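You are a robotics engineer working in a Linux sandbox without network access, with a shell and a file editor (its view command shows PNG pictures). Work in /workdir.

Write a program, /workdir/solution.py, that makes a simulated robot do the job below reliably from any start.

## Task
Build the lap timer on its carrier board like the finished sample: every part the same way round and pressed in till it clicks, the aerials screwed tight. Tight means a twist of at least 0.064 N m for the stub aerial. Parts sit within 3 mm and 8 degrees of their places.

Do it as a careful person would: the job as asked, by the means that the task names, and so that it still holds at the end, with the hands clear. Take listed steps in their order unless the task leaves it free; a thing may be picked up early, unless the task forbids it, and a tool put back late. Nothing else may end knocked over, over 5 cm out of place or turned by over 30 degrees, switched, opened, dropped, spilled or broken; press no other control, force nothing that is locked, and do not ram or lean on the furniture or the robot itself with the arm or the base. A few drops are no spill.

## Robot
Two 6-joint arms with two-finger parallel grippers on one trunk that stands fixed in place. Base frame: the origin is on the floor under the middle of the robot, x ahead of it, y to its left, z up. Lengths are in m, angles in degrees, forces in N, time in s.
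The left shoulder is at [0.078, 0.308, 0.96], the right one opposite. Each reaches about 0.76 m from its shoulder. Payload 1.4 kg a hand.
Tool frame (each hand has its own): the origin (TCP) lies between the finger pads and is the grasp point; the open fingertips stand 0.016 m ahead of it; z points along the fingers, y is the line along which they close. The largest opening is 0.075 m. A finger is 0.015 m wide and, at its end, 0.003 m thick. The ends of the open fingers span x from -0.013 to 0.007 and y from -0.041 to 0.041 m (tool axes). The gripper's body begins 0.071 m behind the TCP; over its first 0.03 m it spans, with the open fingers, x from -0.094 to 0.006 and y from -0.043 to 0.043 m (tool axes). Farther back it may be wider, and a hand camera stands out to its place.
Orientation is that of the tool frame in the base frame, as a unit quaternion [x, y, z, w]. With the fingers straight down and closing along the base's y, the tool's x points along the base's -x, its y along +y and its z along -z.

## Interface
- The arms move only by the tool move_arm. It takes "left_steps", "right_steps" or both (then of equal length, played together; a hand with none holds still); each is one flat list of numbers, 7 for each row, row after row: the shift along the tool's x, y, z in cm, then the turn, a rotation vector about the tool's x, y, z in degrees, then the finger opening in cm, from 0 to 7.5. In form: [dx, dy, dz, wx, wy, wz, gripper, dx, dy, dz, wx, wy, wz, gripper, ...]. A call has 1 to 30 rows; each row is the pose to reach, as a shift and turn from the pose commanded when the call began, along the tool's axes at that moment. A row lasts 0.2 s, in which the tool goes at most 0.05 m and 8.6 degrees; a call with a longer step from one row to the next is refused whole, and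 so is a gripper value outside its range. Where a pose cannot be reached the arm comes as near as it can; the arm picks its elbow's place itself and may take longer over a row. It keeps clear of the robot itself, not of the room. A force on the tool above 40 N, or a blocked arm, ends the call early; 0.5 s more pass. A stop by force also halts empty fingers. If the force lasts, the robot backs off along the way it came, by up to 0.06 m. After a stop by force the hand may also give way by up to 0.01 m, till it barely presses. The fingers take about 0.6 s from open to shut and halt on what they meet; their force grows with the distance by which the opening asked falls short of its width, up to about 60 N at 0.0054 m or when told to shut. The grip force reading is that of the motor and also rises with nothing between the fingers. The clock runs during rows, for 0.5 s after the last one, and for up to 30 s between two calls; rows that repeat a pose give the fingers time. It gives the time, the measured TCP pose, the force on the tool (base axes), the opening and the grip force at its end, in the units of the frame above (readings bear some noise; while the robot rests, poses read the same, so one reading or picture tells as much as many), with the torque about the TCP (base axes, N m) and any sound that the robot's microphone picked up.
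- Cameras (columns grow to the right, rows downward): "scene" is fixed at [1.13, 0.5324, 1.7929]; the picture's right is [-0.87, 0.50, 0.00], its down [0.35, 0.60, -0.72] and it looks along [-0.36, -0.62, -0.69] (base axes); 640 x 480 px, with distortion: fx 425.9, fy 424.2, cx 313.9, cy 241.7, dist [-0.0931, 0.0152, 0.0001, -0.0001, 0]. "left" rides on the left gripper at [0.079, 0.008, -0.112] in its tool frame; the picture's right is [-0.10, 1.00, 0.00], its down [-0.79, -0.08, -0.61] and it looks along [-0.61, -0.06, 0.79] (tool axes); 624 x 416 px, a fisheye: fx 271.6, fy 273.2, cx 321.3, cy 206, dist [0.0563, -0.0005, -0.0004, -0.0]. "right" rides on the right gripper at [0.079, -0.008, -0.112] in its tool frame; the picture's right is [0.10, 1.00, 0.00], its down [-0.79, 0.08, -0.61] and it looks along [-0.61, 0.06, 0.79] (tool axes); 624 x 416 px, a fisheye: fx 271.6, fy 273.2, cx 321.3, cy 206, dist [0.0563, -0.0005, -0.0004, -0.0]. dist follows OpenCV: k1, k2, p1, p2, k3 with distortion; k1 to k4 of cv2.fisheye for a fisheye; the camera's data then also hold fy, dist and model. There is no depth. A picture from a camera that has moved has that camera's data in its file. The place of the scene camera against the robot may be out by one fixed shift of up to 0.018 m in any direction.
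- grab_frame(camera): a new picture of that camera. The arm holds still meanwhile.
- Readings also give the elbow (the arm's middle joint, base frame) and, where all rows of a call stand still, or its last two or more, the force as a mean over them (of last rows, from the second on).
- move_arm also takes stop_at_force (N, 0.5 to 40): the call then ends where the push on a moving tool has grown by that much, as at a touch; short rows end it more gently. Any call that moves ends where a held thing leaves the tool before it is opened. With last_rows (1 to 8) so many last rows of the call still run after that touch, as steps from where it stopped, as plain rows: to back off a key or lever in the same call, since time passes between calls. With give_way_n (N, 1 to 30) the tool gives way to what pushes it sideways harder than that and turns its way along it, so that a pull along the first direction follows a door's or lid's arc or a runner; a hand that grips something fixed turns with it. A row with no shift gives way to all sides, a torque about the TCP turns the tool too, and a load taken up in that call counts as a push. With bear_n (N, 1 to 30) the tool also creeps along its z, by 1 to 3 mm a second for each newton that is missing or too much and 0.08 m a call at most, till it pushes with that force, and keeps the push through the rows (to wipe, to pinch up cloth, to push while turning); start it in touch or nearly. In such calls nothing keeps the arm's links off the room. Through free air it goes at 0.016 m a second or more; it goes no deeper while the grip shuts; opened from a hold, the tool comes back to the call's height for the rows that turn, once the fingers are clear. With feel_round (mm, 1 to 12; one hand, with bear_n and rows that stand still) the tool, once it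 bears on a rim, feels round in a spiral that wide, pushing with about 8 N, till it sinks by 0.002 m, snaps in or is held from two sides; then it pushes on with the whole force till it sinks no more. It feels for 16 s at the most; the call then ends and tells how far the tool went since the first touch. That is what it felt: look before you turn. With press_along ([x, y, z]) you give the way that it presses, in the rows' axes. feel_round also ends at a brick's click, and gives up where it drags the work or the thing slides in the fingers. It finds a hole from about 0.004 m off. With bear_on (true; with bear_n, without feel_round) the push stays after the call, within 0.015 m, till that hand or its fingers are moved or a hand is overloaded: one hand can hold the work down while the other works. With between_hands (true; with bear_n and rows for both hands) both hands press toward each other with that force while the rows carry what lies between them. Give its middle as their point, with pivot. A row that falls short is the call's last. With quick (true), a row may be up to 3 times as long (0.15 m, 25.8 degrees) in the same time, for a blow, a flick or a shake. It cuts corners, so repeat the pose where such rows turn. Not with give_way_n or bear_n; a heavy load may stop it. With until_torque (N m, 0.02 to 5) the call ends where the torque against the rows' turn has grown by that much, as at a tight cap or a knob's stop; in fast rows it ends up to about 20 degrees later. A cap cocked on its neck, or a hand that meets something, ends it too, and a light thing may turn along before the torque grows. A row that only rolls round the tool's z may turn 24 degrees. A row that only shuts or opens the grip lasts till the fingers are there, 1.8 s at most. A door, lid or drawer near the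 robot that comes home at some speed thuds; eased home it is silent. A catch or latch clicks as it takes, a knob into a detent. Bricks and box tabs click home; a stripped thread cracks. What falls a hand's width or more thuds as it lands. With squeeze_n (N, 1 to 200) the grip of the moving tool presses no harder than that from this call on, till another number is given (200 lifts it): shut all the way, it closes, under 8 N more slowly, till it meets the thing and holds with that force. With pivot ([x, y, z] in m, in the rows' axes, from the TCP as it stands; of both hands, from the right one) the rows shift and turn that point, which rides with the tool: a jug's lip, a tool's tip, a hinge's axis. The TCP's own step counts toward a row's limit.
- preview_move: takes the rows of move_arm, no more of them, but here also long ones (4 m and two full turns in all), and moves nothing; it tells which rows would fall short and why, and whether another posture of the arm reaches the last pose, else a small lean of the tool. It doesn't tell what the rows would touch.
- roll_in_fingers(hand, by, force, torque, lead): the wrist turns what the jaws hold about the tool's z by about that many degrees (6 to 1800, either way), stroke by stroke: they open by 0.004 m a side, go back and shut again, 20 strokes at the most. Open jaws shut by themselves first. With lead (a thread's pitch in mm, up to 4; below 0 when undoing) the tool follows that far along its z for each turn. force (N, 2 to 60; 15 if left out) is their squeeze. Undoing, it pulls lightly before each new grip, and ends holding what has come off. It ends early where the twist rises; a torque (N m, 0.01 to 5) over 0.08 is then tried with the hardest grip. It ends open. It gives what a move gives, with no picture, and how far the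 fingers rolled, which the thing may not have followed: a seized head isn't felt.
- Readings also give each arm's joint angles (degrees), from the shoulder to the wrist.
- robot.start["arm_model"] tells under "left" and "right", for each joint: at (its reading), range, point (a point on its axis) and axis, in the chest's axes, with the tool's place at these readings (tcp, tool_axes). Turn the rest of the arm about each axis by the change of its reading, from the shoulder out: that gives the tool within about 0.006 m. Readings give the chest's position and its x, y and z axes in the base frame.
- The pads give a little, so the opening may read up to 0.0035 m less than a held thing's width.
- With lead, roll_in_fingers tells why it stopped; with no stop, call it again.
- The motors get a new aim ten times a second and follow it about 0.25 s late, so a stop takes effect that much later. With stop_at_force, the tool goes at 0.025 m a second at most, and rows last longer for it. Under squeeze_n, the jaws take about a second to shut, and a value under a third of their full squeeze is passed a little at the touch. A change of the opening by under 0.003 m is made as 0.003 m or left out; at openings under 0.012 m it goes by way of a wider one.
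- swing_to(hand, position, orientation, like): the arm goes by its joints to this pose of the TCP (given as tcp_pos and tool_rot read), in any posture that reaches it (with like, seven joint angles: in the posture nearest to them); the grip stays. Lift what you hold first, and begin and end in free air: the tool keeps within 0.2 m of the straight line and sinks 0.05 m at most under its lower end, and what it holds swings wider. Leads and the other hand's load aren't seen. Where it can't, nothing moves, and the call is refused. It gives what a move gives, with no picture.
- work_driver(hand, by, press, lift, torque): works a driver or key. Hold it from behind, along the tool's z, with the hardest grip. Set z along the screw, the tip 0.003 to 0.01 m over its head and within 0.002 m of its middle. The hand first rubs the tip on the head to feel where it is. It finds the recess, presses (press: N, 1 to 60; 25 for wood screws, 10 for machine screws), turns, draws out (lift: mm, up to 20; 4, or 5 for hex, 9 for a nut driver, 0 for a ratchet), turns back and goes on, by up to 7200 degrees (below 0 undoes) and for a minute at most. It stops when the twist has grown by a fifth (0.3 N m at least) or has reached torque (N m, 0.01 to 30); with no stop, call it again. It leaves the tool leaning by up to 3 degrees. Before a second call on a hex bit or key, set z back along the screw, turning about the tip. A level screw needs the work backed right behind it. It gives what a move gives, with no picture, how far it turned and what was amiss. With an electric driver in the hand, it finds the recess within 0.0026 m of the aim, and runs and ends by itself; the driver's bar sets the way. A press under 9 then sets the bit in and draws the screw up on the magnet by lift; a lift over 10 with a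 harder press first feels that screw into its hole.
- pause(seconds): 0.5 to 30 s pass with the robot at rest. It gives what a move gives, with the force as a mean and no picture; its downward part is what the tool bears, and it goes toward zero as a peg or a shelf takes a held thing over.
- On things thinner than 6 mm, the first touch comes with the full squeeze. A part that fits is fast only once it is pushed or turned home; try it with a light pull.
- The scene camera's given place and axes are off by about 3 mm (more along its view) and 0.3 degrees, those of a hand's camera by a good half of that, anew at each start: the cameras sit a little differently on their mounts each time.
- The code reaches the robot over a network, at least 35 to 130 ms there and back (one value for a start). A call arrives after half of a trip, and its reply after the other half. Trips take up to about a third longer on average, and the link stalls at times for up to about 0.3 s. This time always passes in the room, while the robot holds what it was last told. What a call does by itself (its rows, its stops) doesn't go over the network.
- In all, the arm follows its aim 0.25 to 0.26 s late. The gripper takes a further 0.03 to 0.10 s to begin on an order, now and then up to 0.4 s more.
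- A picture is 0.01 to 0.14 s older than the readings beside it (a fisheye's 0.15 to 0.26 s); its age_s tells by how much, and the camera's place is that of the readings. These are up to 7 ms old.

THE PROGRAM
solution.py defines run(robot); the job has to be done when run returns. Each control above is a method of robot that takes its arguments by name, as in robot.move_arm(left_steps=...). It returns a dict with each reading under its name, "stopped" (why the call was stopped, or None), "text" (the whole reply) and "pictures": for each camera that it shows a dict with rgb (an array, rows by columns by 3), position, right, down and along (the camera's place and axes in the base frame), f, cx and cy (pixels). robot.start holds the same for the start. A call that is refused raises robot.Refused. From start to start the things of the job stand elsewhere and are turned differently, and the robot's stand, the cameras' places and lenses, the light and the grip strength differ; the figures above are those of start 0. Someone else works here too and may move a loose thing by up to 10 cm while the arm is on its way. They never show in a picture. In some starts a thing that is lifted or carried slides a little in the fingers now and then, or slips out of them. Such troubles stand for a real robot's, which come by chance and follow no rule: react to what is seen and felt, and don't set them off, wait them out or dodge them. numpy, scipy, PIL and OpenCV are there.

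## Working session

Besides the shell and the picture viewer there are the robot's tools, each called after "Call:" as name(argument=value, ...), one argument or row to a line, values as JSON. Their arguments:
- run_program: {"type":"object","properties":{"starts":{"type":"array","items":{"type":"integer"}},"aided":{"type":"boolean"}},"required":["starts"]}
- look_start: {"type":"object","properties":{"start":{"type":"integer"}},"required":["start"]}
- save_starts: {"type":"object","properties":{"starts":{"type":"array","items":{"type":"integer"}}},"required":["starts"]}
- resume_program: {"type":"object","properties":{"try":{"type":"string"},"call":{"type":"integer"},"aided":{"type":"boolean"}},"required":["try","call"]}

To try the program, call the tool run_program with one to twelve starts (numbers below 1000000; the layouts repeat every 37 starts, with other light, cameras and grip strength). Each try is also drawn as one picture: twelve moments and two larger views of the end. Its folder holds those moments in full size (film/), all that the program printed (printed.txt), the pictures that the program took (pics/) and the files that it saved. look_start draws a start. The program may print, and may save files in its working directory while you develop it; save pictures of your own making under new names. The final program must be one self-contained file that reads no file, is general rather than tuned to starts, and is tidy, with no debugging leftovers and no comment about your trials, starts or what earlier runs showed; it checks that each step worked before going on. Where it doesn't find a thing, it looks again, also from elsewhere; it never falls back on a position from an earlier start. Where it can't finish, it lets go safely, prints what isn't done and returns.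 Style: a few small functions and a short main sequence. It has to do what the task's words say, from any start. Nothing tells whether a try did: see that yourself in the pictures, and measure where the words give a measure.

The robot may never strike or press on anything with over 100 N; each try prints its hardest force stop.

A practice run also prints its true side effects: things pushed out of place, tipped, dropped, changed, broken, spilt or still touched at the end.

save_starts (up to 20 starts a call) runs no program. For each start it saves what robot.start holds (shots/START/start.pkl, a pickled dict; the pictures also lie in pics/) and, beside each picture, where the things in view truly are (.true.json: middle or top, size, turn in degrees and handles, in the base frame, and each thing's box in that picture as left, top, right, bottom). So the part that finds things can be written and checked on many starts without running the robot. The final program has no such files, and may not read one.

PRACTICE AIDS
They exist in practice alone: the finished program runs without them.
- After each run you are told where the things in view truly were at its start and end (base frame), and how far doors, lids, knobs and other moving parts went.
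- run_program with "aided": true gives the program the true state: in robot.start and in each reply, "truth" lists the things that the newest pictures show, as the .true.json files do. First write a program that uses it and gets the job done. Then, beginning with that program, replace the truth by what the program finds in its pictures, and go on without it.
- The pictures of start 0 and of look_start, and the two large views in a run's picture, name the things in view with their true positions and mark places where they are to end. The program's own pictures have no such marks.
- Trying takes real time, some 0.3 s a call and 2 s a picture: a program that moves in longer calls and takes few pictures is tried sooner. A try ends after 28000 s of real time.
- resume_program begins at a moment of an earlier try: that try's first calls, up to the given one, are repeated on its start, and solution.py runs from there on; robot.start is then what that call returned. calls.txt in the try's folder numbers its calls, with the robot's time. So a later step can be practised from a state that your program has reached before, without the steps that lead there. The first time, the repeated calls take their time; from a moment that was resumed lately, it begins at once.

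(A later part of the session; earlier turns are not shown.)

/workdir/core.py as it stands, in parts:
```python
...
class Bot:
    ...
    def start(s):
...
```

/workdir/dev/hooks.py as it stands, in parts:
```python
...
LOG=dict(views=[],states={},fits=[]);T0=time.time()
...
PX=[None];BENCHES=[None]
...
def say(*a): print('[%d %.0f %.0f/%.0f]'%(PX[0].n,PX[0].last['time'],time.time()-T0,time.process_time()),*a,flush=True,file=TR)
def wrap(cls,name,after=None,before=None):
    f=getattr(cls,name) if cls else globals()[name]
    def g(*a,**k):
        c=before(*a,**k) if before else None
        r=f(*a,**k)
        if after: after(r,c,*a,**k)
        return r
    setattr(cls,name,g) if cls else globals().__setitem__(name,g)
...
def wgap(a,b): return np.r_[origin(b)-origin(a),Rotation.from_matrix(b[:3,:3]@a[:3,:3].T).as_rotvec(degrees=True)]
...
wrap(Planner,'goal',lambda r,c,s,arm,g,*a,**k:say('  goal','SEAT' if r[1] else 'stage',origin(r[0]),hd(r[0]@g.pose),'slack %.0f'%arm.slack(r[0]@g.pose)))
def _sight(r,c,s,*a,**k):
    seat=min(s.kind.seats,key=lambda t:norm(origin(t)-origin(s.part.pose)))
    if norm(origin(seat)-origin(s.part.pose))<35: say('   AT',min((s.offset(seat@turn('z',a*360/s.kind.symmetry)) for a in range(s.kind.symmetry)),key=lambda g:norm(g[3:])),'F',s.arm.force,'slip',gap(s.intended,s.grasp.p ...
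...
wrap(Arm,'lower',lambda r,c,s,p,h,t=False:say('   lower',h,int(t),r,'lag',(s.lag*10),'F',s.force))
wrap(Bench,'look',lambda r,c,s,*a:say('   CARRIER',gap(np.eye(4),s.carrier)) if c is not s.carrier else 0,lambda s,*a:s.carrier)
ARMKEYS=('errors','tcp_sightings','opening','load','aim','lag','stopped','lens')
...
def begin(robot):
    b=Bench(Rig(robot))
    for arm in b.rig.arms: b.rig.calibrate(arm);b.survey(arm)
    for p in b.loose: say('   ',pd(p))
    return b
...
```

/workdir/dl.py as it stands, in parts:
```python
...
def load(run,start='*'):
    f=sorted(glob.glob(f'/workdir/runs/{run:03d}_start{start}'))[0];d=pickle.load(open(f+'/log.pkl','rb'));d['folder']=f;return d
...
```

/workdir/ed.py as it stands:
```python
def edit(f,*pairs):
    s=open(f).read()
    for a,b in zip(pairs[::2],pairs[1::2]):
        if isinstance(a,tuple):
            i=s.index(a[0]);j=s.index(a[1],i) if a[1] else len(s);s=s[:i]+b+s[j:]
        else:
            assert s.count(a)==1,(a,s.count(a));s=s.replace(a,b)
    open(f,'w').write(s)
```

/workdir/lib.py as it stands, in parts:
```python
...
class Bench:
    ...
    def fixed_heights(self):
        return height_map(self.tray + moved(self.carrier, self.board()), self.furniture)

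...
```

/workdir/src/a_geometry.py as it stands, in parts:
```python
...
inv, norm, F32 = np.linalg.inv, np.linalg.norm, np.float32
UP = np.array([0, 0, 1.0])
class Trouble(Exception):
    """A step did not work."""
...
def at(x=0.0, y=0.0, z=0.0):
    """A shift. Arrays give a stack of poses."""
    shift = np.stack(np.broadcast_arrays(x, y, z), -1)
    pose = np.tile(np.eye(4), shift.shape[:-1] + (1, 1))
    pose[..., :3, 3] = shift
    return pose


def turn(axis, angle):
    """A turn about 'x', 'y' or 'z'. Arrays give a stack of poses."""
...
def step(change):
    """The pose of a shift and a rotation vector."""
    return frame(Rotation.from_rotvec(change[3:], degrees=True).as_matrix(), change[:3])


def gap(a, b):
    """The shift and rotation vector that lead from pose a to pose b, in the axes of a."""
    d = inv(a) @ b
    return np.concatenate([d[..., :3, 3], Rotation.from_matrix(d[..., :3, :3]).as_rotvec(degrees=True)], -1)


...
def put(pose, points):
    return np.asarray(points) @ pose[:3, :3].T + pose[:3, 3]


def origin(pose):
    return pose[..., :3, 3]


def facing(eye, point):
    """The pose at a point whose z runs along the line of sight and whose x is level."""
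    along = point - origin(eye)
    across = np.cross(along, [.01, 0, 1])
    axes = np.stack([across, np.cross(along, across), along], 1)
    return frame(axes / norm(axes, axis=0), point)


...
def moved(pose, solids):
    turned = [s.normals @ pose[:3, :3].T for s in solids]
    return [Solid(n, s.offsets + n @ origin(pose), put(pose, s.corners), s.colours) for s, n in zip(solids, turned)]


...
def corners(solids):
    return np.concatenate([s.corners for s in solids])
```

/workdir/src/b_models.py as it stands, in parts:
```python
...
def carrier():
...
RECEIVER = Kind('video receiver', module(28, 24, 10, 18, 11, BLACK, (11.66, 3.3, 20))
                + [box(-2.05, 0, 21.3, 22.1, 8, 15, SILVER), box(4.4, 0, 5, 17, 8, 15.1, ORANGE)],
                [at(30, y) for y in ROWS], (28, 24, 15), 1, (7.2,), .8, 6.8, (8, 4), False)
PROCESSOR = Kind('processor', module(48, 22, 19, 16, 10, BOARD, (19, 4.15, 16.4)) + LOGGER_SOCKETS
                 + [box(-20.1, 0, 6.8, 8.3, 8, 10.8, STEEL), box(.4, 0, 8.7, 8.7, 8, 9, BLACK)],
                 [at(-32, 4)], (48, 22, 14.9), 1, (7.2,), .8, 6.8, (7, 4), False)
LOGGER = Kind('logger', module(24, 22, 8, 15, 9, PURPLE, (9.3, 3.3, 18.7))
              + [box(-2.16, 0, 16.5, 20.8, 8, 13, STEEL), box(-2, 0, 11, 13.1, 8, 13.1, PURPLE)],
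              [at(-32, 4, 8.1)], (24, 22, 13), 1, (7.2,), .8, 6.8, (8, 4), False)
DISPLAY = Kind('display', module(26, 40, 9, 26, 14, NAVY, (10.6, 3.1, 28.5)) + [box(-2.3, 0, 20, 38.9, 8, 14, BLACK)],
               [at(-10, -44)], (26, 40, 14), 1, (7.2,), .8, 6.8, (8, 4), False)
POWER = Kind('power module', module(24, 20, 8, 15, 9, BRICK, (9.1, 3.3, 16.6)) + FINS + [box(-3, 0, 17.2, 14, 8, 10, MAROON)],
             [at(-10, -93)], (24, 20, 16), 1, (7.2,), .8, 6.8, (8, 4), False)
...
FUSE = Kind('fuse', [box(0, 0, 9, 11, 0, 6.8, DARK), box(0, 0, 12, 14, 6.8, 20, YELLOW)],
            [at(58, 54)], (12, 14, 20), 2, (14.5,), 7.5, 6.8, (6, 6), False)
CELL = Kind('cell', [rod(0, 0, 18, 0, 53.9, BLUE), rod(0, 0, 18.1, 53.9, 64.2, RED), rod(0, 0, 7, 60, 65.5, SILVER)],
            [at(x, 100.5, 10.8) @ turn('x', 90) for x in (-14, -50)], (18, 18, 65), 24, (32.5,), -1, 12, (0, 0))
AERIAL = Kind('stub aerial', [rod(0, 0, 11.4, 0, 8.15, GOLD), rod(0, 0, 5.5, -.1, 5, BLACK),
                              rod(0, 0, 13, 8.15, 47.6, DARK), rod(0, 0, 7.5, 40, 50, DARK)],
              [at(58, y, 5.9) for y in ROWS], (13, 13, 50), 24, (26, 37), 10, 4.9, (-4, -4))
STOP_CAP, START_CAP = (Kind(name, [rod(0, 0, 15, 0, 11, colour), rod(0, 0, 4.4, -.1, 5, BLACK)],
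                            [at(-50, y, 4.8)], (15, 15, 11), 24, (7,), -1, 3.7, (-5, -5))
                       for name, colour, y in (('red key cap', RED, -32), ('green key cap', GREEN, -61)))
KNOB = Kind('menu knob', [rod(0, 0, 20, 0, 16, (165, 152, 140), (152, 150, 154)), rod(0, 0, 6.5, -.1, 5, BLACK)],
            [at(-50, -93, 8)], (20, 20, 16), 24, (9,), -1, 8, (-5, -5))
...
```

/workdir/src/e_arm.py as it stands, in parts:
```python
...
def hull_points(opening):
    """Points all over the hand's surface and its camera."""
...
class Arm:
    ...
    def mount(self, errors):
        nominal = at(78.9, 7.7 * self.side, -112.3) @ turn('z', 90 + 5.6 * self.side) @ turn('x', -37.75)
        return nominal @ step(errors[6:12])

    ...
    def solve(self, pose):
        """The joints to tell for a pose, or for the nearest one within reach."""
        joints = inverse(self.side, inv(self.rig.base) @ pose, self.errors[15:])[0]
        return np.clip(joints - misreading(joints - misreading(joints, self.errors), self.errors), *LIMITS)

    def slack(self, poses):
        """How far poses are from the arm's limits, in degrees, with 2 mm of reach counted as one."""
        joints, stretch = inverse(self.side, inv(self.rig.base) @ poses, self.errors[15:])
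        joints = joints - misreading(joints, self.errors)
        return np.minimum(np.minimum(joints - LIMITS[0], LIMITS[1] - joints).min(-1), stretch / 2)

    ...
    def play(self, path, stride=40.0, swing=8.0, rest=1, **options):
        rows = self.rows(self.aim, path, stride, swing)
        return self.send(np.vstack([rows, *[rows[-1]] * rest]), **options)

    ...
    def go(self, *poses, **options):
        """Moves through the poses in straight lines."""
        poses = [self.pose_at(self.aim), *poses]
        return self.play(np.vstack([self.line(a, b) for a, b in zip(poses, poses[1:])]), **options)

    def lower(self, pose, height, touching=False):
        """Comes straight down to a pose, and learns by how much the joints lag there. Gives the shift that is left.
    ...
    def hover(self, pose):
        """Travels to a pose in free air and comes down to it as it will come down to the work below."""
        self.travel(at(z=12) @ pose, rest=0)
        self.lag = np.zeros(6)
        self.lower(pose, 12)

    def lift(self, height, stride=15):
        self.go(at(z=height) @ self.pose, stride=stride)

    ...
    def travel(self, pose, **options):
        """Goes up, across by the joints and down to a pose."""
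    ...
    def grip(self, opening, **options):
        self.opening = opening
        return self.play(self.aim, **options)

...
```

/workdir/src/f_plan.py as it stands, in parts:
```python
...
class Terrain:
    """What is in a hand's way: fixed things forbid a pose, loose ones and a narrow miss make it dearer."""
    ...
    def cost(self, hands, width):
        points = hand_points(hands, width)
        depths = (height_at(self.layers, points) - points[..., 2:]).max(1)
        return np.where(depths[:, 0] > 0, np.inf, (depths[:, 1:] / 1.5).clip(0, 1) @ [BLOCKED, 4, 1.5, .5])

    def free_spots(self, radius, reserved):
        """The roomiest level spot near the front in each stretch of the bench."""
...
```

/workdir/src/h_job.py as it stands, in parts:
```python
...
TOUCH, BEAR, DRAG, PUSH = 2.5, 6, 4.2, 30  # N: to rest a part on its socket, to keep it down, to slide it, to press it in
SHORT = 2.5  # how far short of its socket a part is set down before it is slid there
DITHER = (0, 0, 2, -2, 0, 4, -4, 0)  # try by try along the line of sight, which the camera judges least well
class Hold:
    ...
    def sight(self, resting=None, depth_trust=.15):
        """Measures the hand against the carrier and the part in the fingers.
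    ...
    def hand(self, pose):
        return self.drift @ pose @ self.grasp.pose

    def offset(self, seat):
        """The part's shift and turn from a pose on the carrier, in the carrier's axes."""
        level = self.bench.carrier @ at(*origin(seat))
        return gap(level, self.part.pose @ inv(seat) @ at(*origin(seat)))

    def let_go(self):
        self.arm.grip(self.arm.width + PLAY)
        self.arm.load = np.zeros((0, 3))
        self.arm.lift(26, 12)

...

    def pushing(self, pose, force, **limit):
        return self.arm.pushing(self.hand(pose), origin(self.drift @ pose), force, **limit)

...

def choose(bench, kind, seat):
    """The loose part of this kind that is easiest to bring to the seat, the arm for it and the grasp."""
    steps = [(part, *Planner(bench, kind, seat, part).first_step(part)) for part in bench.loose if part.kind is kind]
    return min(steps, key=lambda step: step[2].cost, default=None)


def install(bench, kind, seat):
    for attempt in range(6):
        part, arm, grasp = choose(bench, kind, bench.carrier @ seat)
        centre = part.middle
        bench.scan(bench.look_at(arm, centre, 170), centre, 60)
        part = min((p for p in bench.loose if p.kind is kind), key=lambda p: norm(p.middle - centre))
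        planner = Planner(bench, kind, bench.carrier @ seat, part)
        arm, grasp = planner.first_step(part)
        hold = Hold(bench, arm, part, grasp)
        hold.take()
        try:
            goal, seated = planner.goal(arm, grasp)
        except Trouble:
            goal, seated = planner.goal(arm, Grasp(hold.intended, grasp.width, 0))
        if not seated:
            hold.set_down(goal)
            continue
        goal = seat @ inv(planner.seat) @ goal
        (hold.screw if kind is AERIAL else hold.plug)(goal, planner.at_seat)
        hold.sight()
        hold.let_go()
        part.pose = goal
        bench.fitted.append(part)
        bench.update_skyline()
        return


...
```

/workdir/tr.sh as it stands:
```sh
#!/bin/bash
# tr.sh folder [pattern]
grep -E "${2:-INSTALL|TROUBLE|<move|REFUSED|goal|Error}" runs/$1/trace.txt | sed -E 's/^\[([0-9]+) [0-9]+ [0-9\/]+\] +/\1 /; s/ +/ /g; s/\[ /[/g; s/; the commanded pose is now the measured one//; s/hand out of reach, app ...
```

```bash
cd /workdir && export OMP_NUM_THREADS=1 OPENBLAS_NUM_THREADS=1 && python - <<'E'
from ed import edit
edit('src/b_models.py',"24, (32.5,), -1, 12, (0, 0))","24, (32.5,), -1, 12, (0, 4))")
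edit('src/h_job.py',
("    def offset(self, seat):","    def let_go"),"",
("    def pushing(self, pose","def choose("),'''
class Fitting:
    """A held part's way into its seat. The soft arm is steered by the forces that it is to put on the part's foot."""

    def __init__(self, hold, seat, terrain):
        self.hold, self.arm, self.kind, self.seat, self.terrain = hold, hold.arm, hold.kind, seat, terrain
        self.hollow = min(self.kind.lean) < 0
        points = corners(moved(seat, self.kind.solids))
        foot = points[points[:, 2] < points[:, 2].min() + .2]
        self.centre = (foot.min(0) + foot.max(0)) / 2
        self.foot = (foot - self.centre) * (.3 if self.hollow else 1)
        self.across = facing(seat @ hold.grasp.pose @ self.arm.mount(self.arm.errors), self.centre)[:3, 0]
        self.away = np.cross(UP, self.across)

    def pose(self, shift=0, ways=np.zeros((2, 3)), twist=0.0):
        """The part at the socket's mouth, tipped so that the edge which leads along two level ways dips to the rim."""
        attitude = step(np.r_[0, 0, 0, np.cross(UP, self.kind.lean @ ways)]) @ turn('z', twist)
        place = self.centre + shift + UP * (self.kind.rim - put(attitude, self.foot)[:, 2].min())
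        return self.hold.bench.carrier @ at(*place) @ attitude @ at(*-self.centre) @ self.seat

    def pushing(self, pose, force, **limit):
        return self.arm.pushing(self.hold.hand(pose), put(self.hold.drift @ pose @ inv(self.seat), self.centre), force, **limit)

    def ways_in(self):
        """The pairs of ways along which the part can be slid into its socket, the best first."""
        signs = [np.c_[[a, b]] for a in (1, -1) for b in (1, -1)]
        pairs = [sign * self.away for sign in signs[::3]] if self.hollow else [sign * np.eye(3)[:2] for sign in signs]
        pairs = [ways * np.c_[np.not_equal(self.kind.lean, 0)] for ways in pairs]
        hands = np.array([self.pose(-SHORT * ways.sum(0), ways) @ self.hold.grasp.pose for ways in pairs])
        costs = self.terrain.cost(hands, self.hold.grasp.width).clip(0, 60) + (8 - self.arm.slack(hands)).clip(0) ** 2
        return [pairs[i] for i in np.argsort(costs) if costs[i] < costs.min() + 8]

    def ease_off(self, height):
        self.arm.play(self.arm.joints, 10, rest=0)
        self.arm.go(at(z=height) @ self.arm.pose, stride=6, rest=0)

    def gauge(self, ways):
        """Takes the part's measure over the socket and, resting on the rim, beside it."""
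        beside = self.pose(self.across * np.copysign(SHORT, self.across @ ways.sum(0)), ways)
        self.arm.hover(at(z=5) @ self.hold.hand(beside))
        self.hold.sight()
        if self.kind is not CELL:
            self.arm.lower(self.hold.hand(beside), 8, True)
            self.arm.play(self.pushing(beside, -TOUCH * UP), 4)
            self.hold.sight(beside)
            self.ease_off(6)

    def hook(self, ways, aim):
        """Sets the dipped edge into the socket, slides it to one wall and along that to the next, and rights the part."""
        short, along_wall = ways * SHORT / (1 + self.hollow), ways[1] + ways[0] / 3
        moves = [(self.pose(aim - short.sum(0), ways), 0), (self.pose(aim - short[1], ways), ways[0]),
                 (self.pose(aim, ways), along_wall / norm(along_wall))]
        moves += [(self.pose(aim, ways * share, twist), ways.sum(0) * share / 4)
                  for share, twist in ((.7, 0), (.35, 0), (0, 1.5), (0, -1.5), (0, 0))]
        self.arm.lower(self.hold.hand(moves[0][0]), 8, True)
        self.arm.play([self.pushing(pose, DRAG * way - BEAR * UP) for pose, way in moves], 5, 2, rest=0)

    def attempts(self):
        """Brings the part into the mouth of its socket, each time in another way."""
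        self.hold.drift = np.eye(4)
        for attempt, dither in enumerate(DITHER):
            pairs = self.ways_in()
            self.gauge(pairs[attempt % len(pairs)])
            self.hook(pairs[attempt % len(pairs)], self.away * dither)
            yield attempt
            self.ease_off(10)

    def press(self):
        """Presses the part down and eases off. Tells whether it clicked."""
        seated = self.pose(-UP * self.kind.rim)
        heard = self.arm.play(self.pushing(seated, -PUSH * UP), 14, 5, rest=2)
        clicked = 'snap' in heard or 'click' in heard
        self.arm.play(self.pushing(seated if clicked else self.pose(), 0 * UP), 25, rest=0)
        return clicked

    def plug(self):
        if not any(self.press() for _ in self.attempts()):
            raise Trouble('the %s did not click in' % self.kind.name)


''',
"(hold.screw if kind is AERIAL else hold.plug)(goal, planner.at_seat)","fitting = Fitting(hold, goal, planner.at_seat)\n        fitting.screw() if kind is AERIAL else fitting.plug()")
edit('dev/hooks.py',
("def _sight(","wrap(Bench,'look'"),'''def off(h,pose,seat): return gap(h.bench.carrier@at(*origin(seat)),pose@inv(seat)@at(*origin(seat)))
def felt(f): return off(f.hold,inv(f.hold.drift)@f.arm.pose@inv(f.hold.grasp.pose),f.seat)
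def _sight(r,c,s,resting=None,**k):
    seat=min(s.kind.seats,key=lambda t:norm(origin(t)-origin(s.part.pose)));raw=LOG['fits'][-1]['pose']
    if norm(origin(seat)-origin(s.part.pose))<35:
        seat=min((seat@turn('z',a*360/s.kind.symmetry) for a in range(s.kind.symmetry)),key=lambda t:norm(off(s,s.part.pose,t)[3:]))
        say('   AT' if resting is None else '   ON',off(s,s.part.pose,seat),'raw',off(s,raw,seat),'slip',gap(s.intended,s.grasp.pose),'m%.2f'%r,'' if resting is None else 'want z%.1f'%off(s,resting,seat)[2])
wrap(Hold,'sight',_sight)
wrap(Fitting,'hook',lambda r,c,s,w,aim:say('   HOOKED',w.sum(0)[:2],aim[:2],felt(s)))
wrap(Fitting,'press',lambda r,c,s:say('   PUSH',r,felt(s)))
wrap(Arm,'lower',lambda r,c,s,p,h,t=False:say('   lower',h,int(t),r,'lag',(s.lag*10),'F',s.force))
''')
E
cat > dev/x3.py <<'E'
def truth_near(b,p):
    T=[t for t in PX[0].truth or [] if t['name']==p.kind.name]
    t=min(T,key=lambda t:norm(put(b.rig.base,np.multiply(t['centre'],1e3))-p.middle),default=None)
    return t and (t['centre'],t['yaw'],t['tilt'])
def press(self):
    seated=self.pose(-UP*self.kind.rim);self.hold.sight(self.pose(UP*50));clicked=False
    for F,longest in((11,150),(16,150),(21,150),(30,150),(34,190)):
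        heard=self.arm.play(self.pushing(seated,-F*UP,longest=longest),14,5,rest=1+(F>25))
        clicked='snap' in heard or 'click' in heard
        if clicked or self.arm.stopped: break
    say('   FORCE',F,clicked,self.arm.force)
    self.arm.play(self.pushing(seated if clicked else self.pose(),0*UP),25,rest=0)
    return clicked
Fitting.press=press
wrap(Fitting,'press',lambda r,c,s:say('   PUSH',r,felt(s)))
def screw(self):
    arm,h,b=self.arm,self.hold,self.hold.bench
    for attempt in self.attempts():
        h.sight(self.pose(UP*50));z=off(h,h.part.pose,self.seat)[2];say('   T',truth_near(b,h.part))
        if z<self.kind.rim-1 or attempt>2: break
    yaws=-np.arange(0,125,5.);poses=np.array([self.pose(UP*(2-self.kind.rim),twist=y) for y in yaws]);hands=poses@h.grasp.pose
    free=(self.terrain.cost(hands,13)<12)&(arm.slack(hands)>2);free[:4]=True;n=np.argmin(np.r_[free,False]);yaws,poses=yaws[:n],poses[:n]
    sq=[7,10,14,20][START%4];total=0;last=None;stuck=0
    say('   STROKE',yaws[-1],'squeeze',sq)
    for n in range(45):
        fz=4 if n<2 else 1
        cmd=[self.pushing(p,-fz*UP) for p in poses]
        if n==0: arm.play(cmd[0],8,5,rest=0,squeeze_n=sq)
        heard=arm.play(cmd,40,8,rest=0,squeeze_n=sq);total+=-yaws[-1]
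        pt=origin(h.drift@poses[0]);lever=(origin(arm.pose)-pt)/1e3;T=truth_near(b,h.part)
        say('   TURN',n,total,'sq%.0f'%sq,repr(heard),'lag',wgap(arm.pose,h.hand(poses[-1])),'dq',(arm.aim-arm.joints)*10,'F',arm.force,'Mz %.3f'%(arm.torque+np.cross(lever,arm.force))[2],'w%.1f'%arm.width,T)
        if T and last and abs((T[1]-last[1]+180)%360-180)<15:
            stuck+=1
            if stuck%2==0: sq*=1.5
        last=T
        arm.play(self.pushing(poses[-1],0*UP),30,rest=0)
        if n%4==3 or stuck:
            g,d=h.grasp.pose,h.drift;h.sight();h.grasp.pose,h.drift=g,d
            if n%4==3: say('   T',truth_near(b,h.part))
        if stuck>=9 or total>3400 or 'crack' in heard: break
        arm.grip(13+12,rest=0);arm.play(arm.solve(h.hand(poses[::-1])),40,8,rest=0);arm.grip(0,squeeze_n=sq,rest=0)
Fitting.screw=screw
def which(robot):
    import glob
    for f in glob.glob('/workdir/shots/*/start.pkl'):
        if pickle.load(open(f,'rb'))['right_tcp_pos']==robot.start['right_tcp_pos']: return int(f.split('/')[-2])
    return 0
def main(robot):
    global START
    START=which(robot);b=begin(robot)
    todo=[(AERIAL,2)] if START in(1,2,4,23) else [(POWER,0),(DISPLAY,0),(PROCESSOR,0),(LOGGER,0),(CELL,0)] if START in(0,7,9,6) else [(FUSE,0),(RECEIVER,1),(KNOB,0),(START_CAP,0),(STOP_CAP,0),(CELL,1)]
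    for kind,i in todo:
        if PX[0].last['time']>480: break
        try: install(b,kind,kind.seats[i])
        except Exception as e:
            say(traceback.format_exc()[-700:] if not isinstance(e,Trouble) else 'TROUBLE %s'%e)
            for arm in b.rig.arms:
                if arm.opening==0:
                    if kind is AERIAL: return
                    arm.lift(30)
                    x,y,z=min(Terrain(b.fixed_heights(),b.loose).free_spots(25,False),key=lambda s:abs(s[1]-arm.pose[1,3]))
                    h=arm.pose.copy();h[:3,3]=0;h=at(x,y,z+1-min(put(h,np.r_[arm.load,hull_points(20)])[:,2]))@h;arm.travel(h);arm.grip(70);arm.load=np.zeros((0,3));arm.lift(30)
E
python build.py dev/hooks.py dev/x3.py; (python fake.py 1 | tail -5 &  python fake.py 3 | tail -5; wait); ./tr.sh fake3 "INSTALL|TROUBLE|HOOKED|PUSH|Error|File" | head -40; ./tr.sh fake1 "INSTALL|TROUBLE|HOOKED|PUSH|Error|File|TURN" | head
```

```text
FAKE dropped stub aerial [51.1 23.8  6.4]
FAKE 1 seated 0 sim time 188 cpu 46 ['video receiver', 'video receiver', 'video receiver', 'video receiver', 'processor', 'logger']
FAKE 3 seated 1 sim time 582 cpu 95 ['video receiver', 'video receiver', 'video receiver', 'video receiver', 'processor', 'logger']
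40 INSTALL fuse [58. 54. 0.]
76 HOOKED [-1. -1.] [0. 0.] [-0.2 3.5 7.8 6.2 -5.4 0. ]
83 PUSH False [-0.2 3.6 7.7 6.1 -5.4 -0. ]
96 HOOKED [-1. 1.] [0. 0.] [-0.1 -1. 7.9 -5.5 -5.4 -0. ]
99 PUSH True [-0.2 -1. 0.9 -5.6 -5.4 -0.1]
102 INSTALL video receiver [30. -27. 0.]
122 HOOKED [1. 1.] [0. -0.] [-5.1 -1.1 8.8 -3.7 8.7 0. ]
129 PUSH False [-4.8 -1.1 8.6 -3.6 8.6 0. ]
142 HOOKED [1. -1.] [0. -0.] [-4.9 3.5 9. 4.2 8.6 -0. ]
149 PUSH False [-4.6 3.5 8.7 4.2 8.6 -0. ]
162 HOOKED [-1. 1.] [2. -0.1] [-1.6 0.1 8.6 -3.3 -6.6 0. ]
169 PUSH False [-1.1 0.1 8.4 -3.3 -6.5 0. ]
182 HOOKED [-1. -1.] [-2. 0.1] [-2.6 3.8 8.7 4.2 -7.3 -0.1]
189 PUSH False [-2.1 3.8 8.5 4.2 -7.2 -0.1]
202 HOOKED [1. 1.] [0. -0.] [-5.1 -1.1 9.1 -3.7 8.7 0. ]
209 PUSH False [-4.7 -1.1 8.8 -3.6 8.6 0. ]
222 HOOKED [1. -1.] [4. -0.2] [-0.9 3.2 9.1 4.3 8.6 0. ]
229 PUSH False [-0.6 3.2 8.8 4.2 8.6 -0. ]
242 HOOKED [-1. 1.] [-4. 0.2] [-4.5 -1. 8.5 -3.8 -7.3 0. ]
249 PUSH False [-4.1 -1. 8.3 -3.8 -7.2 0.1]
262 HOOKED [-1. -1.] [0. -0.] [-0.6 3.6 8.7 4.3 -7.3 -0.1]
269 PUSH False [-0.1 3.6 8.4 4.3 -7.2 -0.1]
271 TROUBLE the video receiver did not click in
275 INSTALL menu knob [-50. -93. 8.]
294 HOOKED [1.6 1.3] [0. 0.] [-3.8 0.1 8.4 6.7 -7.4 -0. ]
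301 PUSH False [-3.8 0.1 8.4 6.5 -7.3 -0. ]
313 HOOKED [-1.6 -1.3] [0. 0.] [1.7 3.4 8.5 -5.6 7.9 0. ]
320 PUSH False [1.7 3.5 8.5 -5.6 7.8 -0. ]
332 HOOKED [1.6 1.3] [1.6 1.3] [-2.2 1.3 8.4 6.7 -7.3 -0. ]
339 PUSH False [-2.2 1.3 8.4 6.7 -7.3 0. ]
351 HOOKED [-1.6 -1.3] [-1.6 -1.3] [0.4 0.4 8.6 -6.2 7.8 -0.1]
358 PUSH False [0.5 0.4 8.5 -6.1 7.8 -0. ]
370 HOOKED [1.6 1.3] [0. 0.] [-1.9 -1.6 8.5 6.3 -7.7 -0. ]
377 PUSH False [-1.9 -1.5 8.5 6.3 -7.7 0.1]
389 HOOKED [-1.6 -1.3] [3.1 2.5] [5.1 4.1 8.6 -6.3 7.8 0. ]
396 PUSH False [5.1 4.1 8.5 -6.2 7.8 0. ]
408 HOOKED [1.6 1.3] [-3.1 -2.5] [-6.9 -2.4 8.5 6.7 -7.4 -0. ]
415 PUSH False [-6.8 -2.4 8.4 6.7 -7.4 0.1]
427 HOOKED [-1.6 -1.3] [0. 0.] [2. 1.5 8.5 -6.3 7.7 -0.1]
434 PUSH False [2. 1.6 8.5 -6.2 7.8 -0. ]
40 INSTALL stub aerial [58. 27. 5.9]
74 HOOKED [-0.1 2. ] [-0. 0.] [-1.5 -4.3 4.7 7.4 0.9 -0.3]
87 HOOKED [0.1 -2. ] [-0. 0.] [-1.9 0.5 5. -8.6 0.1 -0.1]
100 HOOKED [-0.1 2. ] [-0.1 2. ] [-1.6 -2.3 4.8 7.5 0.9 -0.2]
113 HOOKED [0.1 -2. ] [0.1 -2. ] [-1.9 -1.4 5. -8.5 0.2 -0.1]
116 TURN 0 120.0 sq10 '' lag [-7.5 13.3 -4.3 5.2 -9.2 -119.6] dq [199.8 73.4 -63.9 60.2 912.4 1203. ] F [0 0 0] Mz 0.000 w11.3 None
121 TURN 1 240.0 sq10 '' lag [12. 3.4 25.7 0.9 -4.3 -0.9] dq [0.1 1.1 -2.3 1.7 0.3 0.5] F [0 0 0] Mz 0.000 w0.0 None
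126 TURN 2 360.0 sq10 '' lag [2.9 0.7 6.5 0.3 -1.1 -0.2] dq [-0.2 -0.1 0. 0. -0.4 0.1] F [0 0 0] Mz 0.000 w0.0 None
131 TURN 3 480.0 sq10 '' lag [2.9 0.7 6.5 0.3 -1.1 -0.2] dq [-0.2 -0.1 0. 0. -0.4 0.1] F [0 0 0] Mz 0.000 w0.0 None
132 TROUBLE the hand does not hold the stub aerial squarely
```

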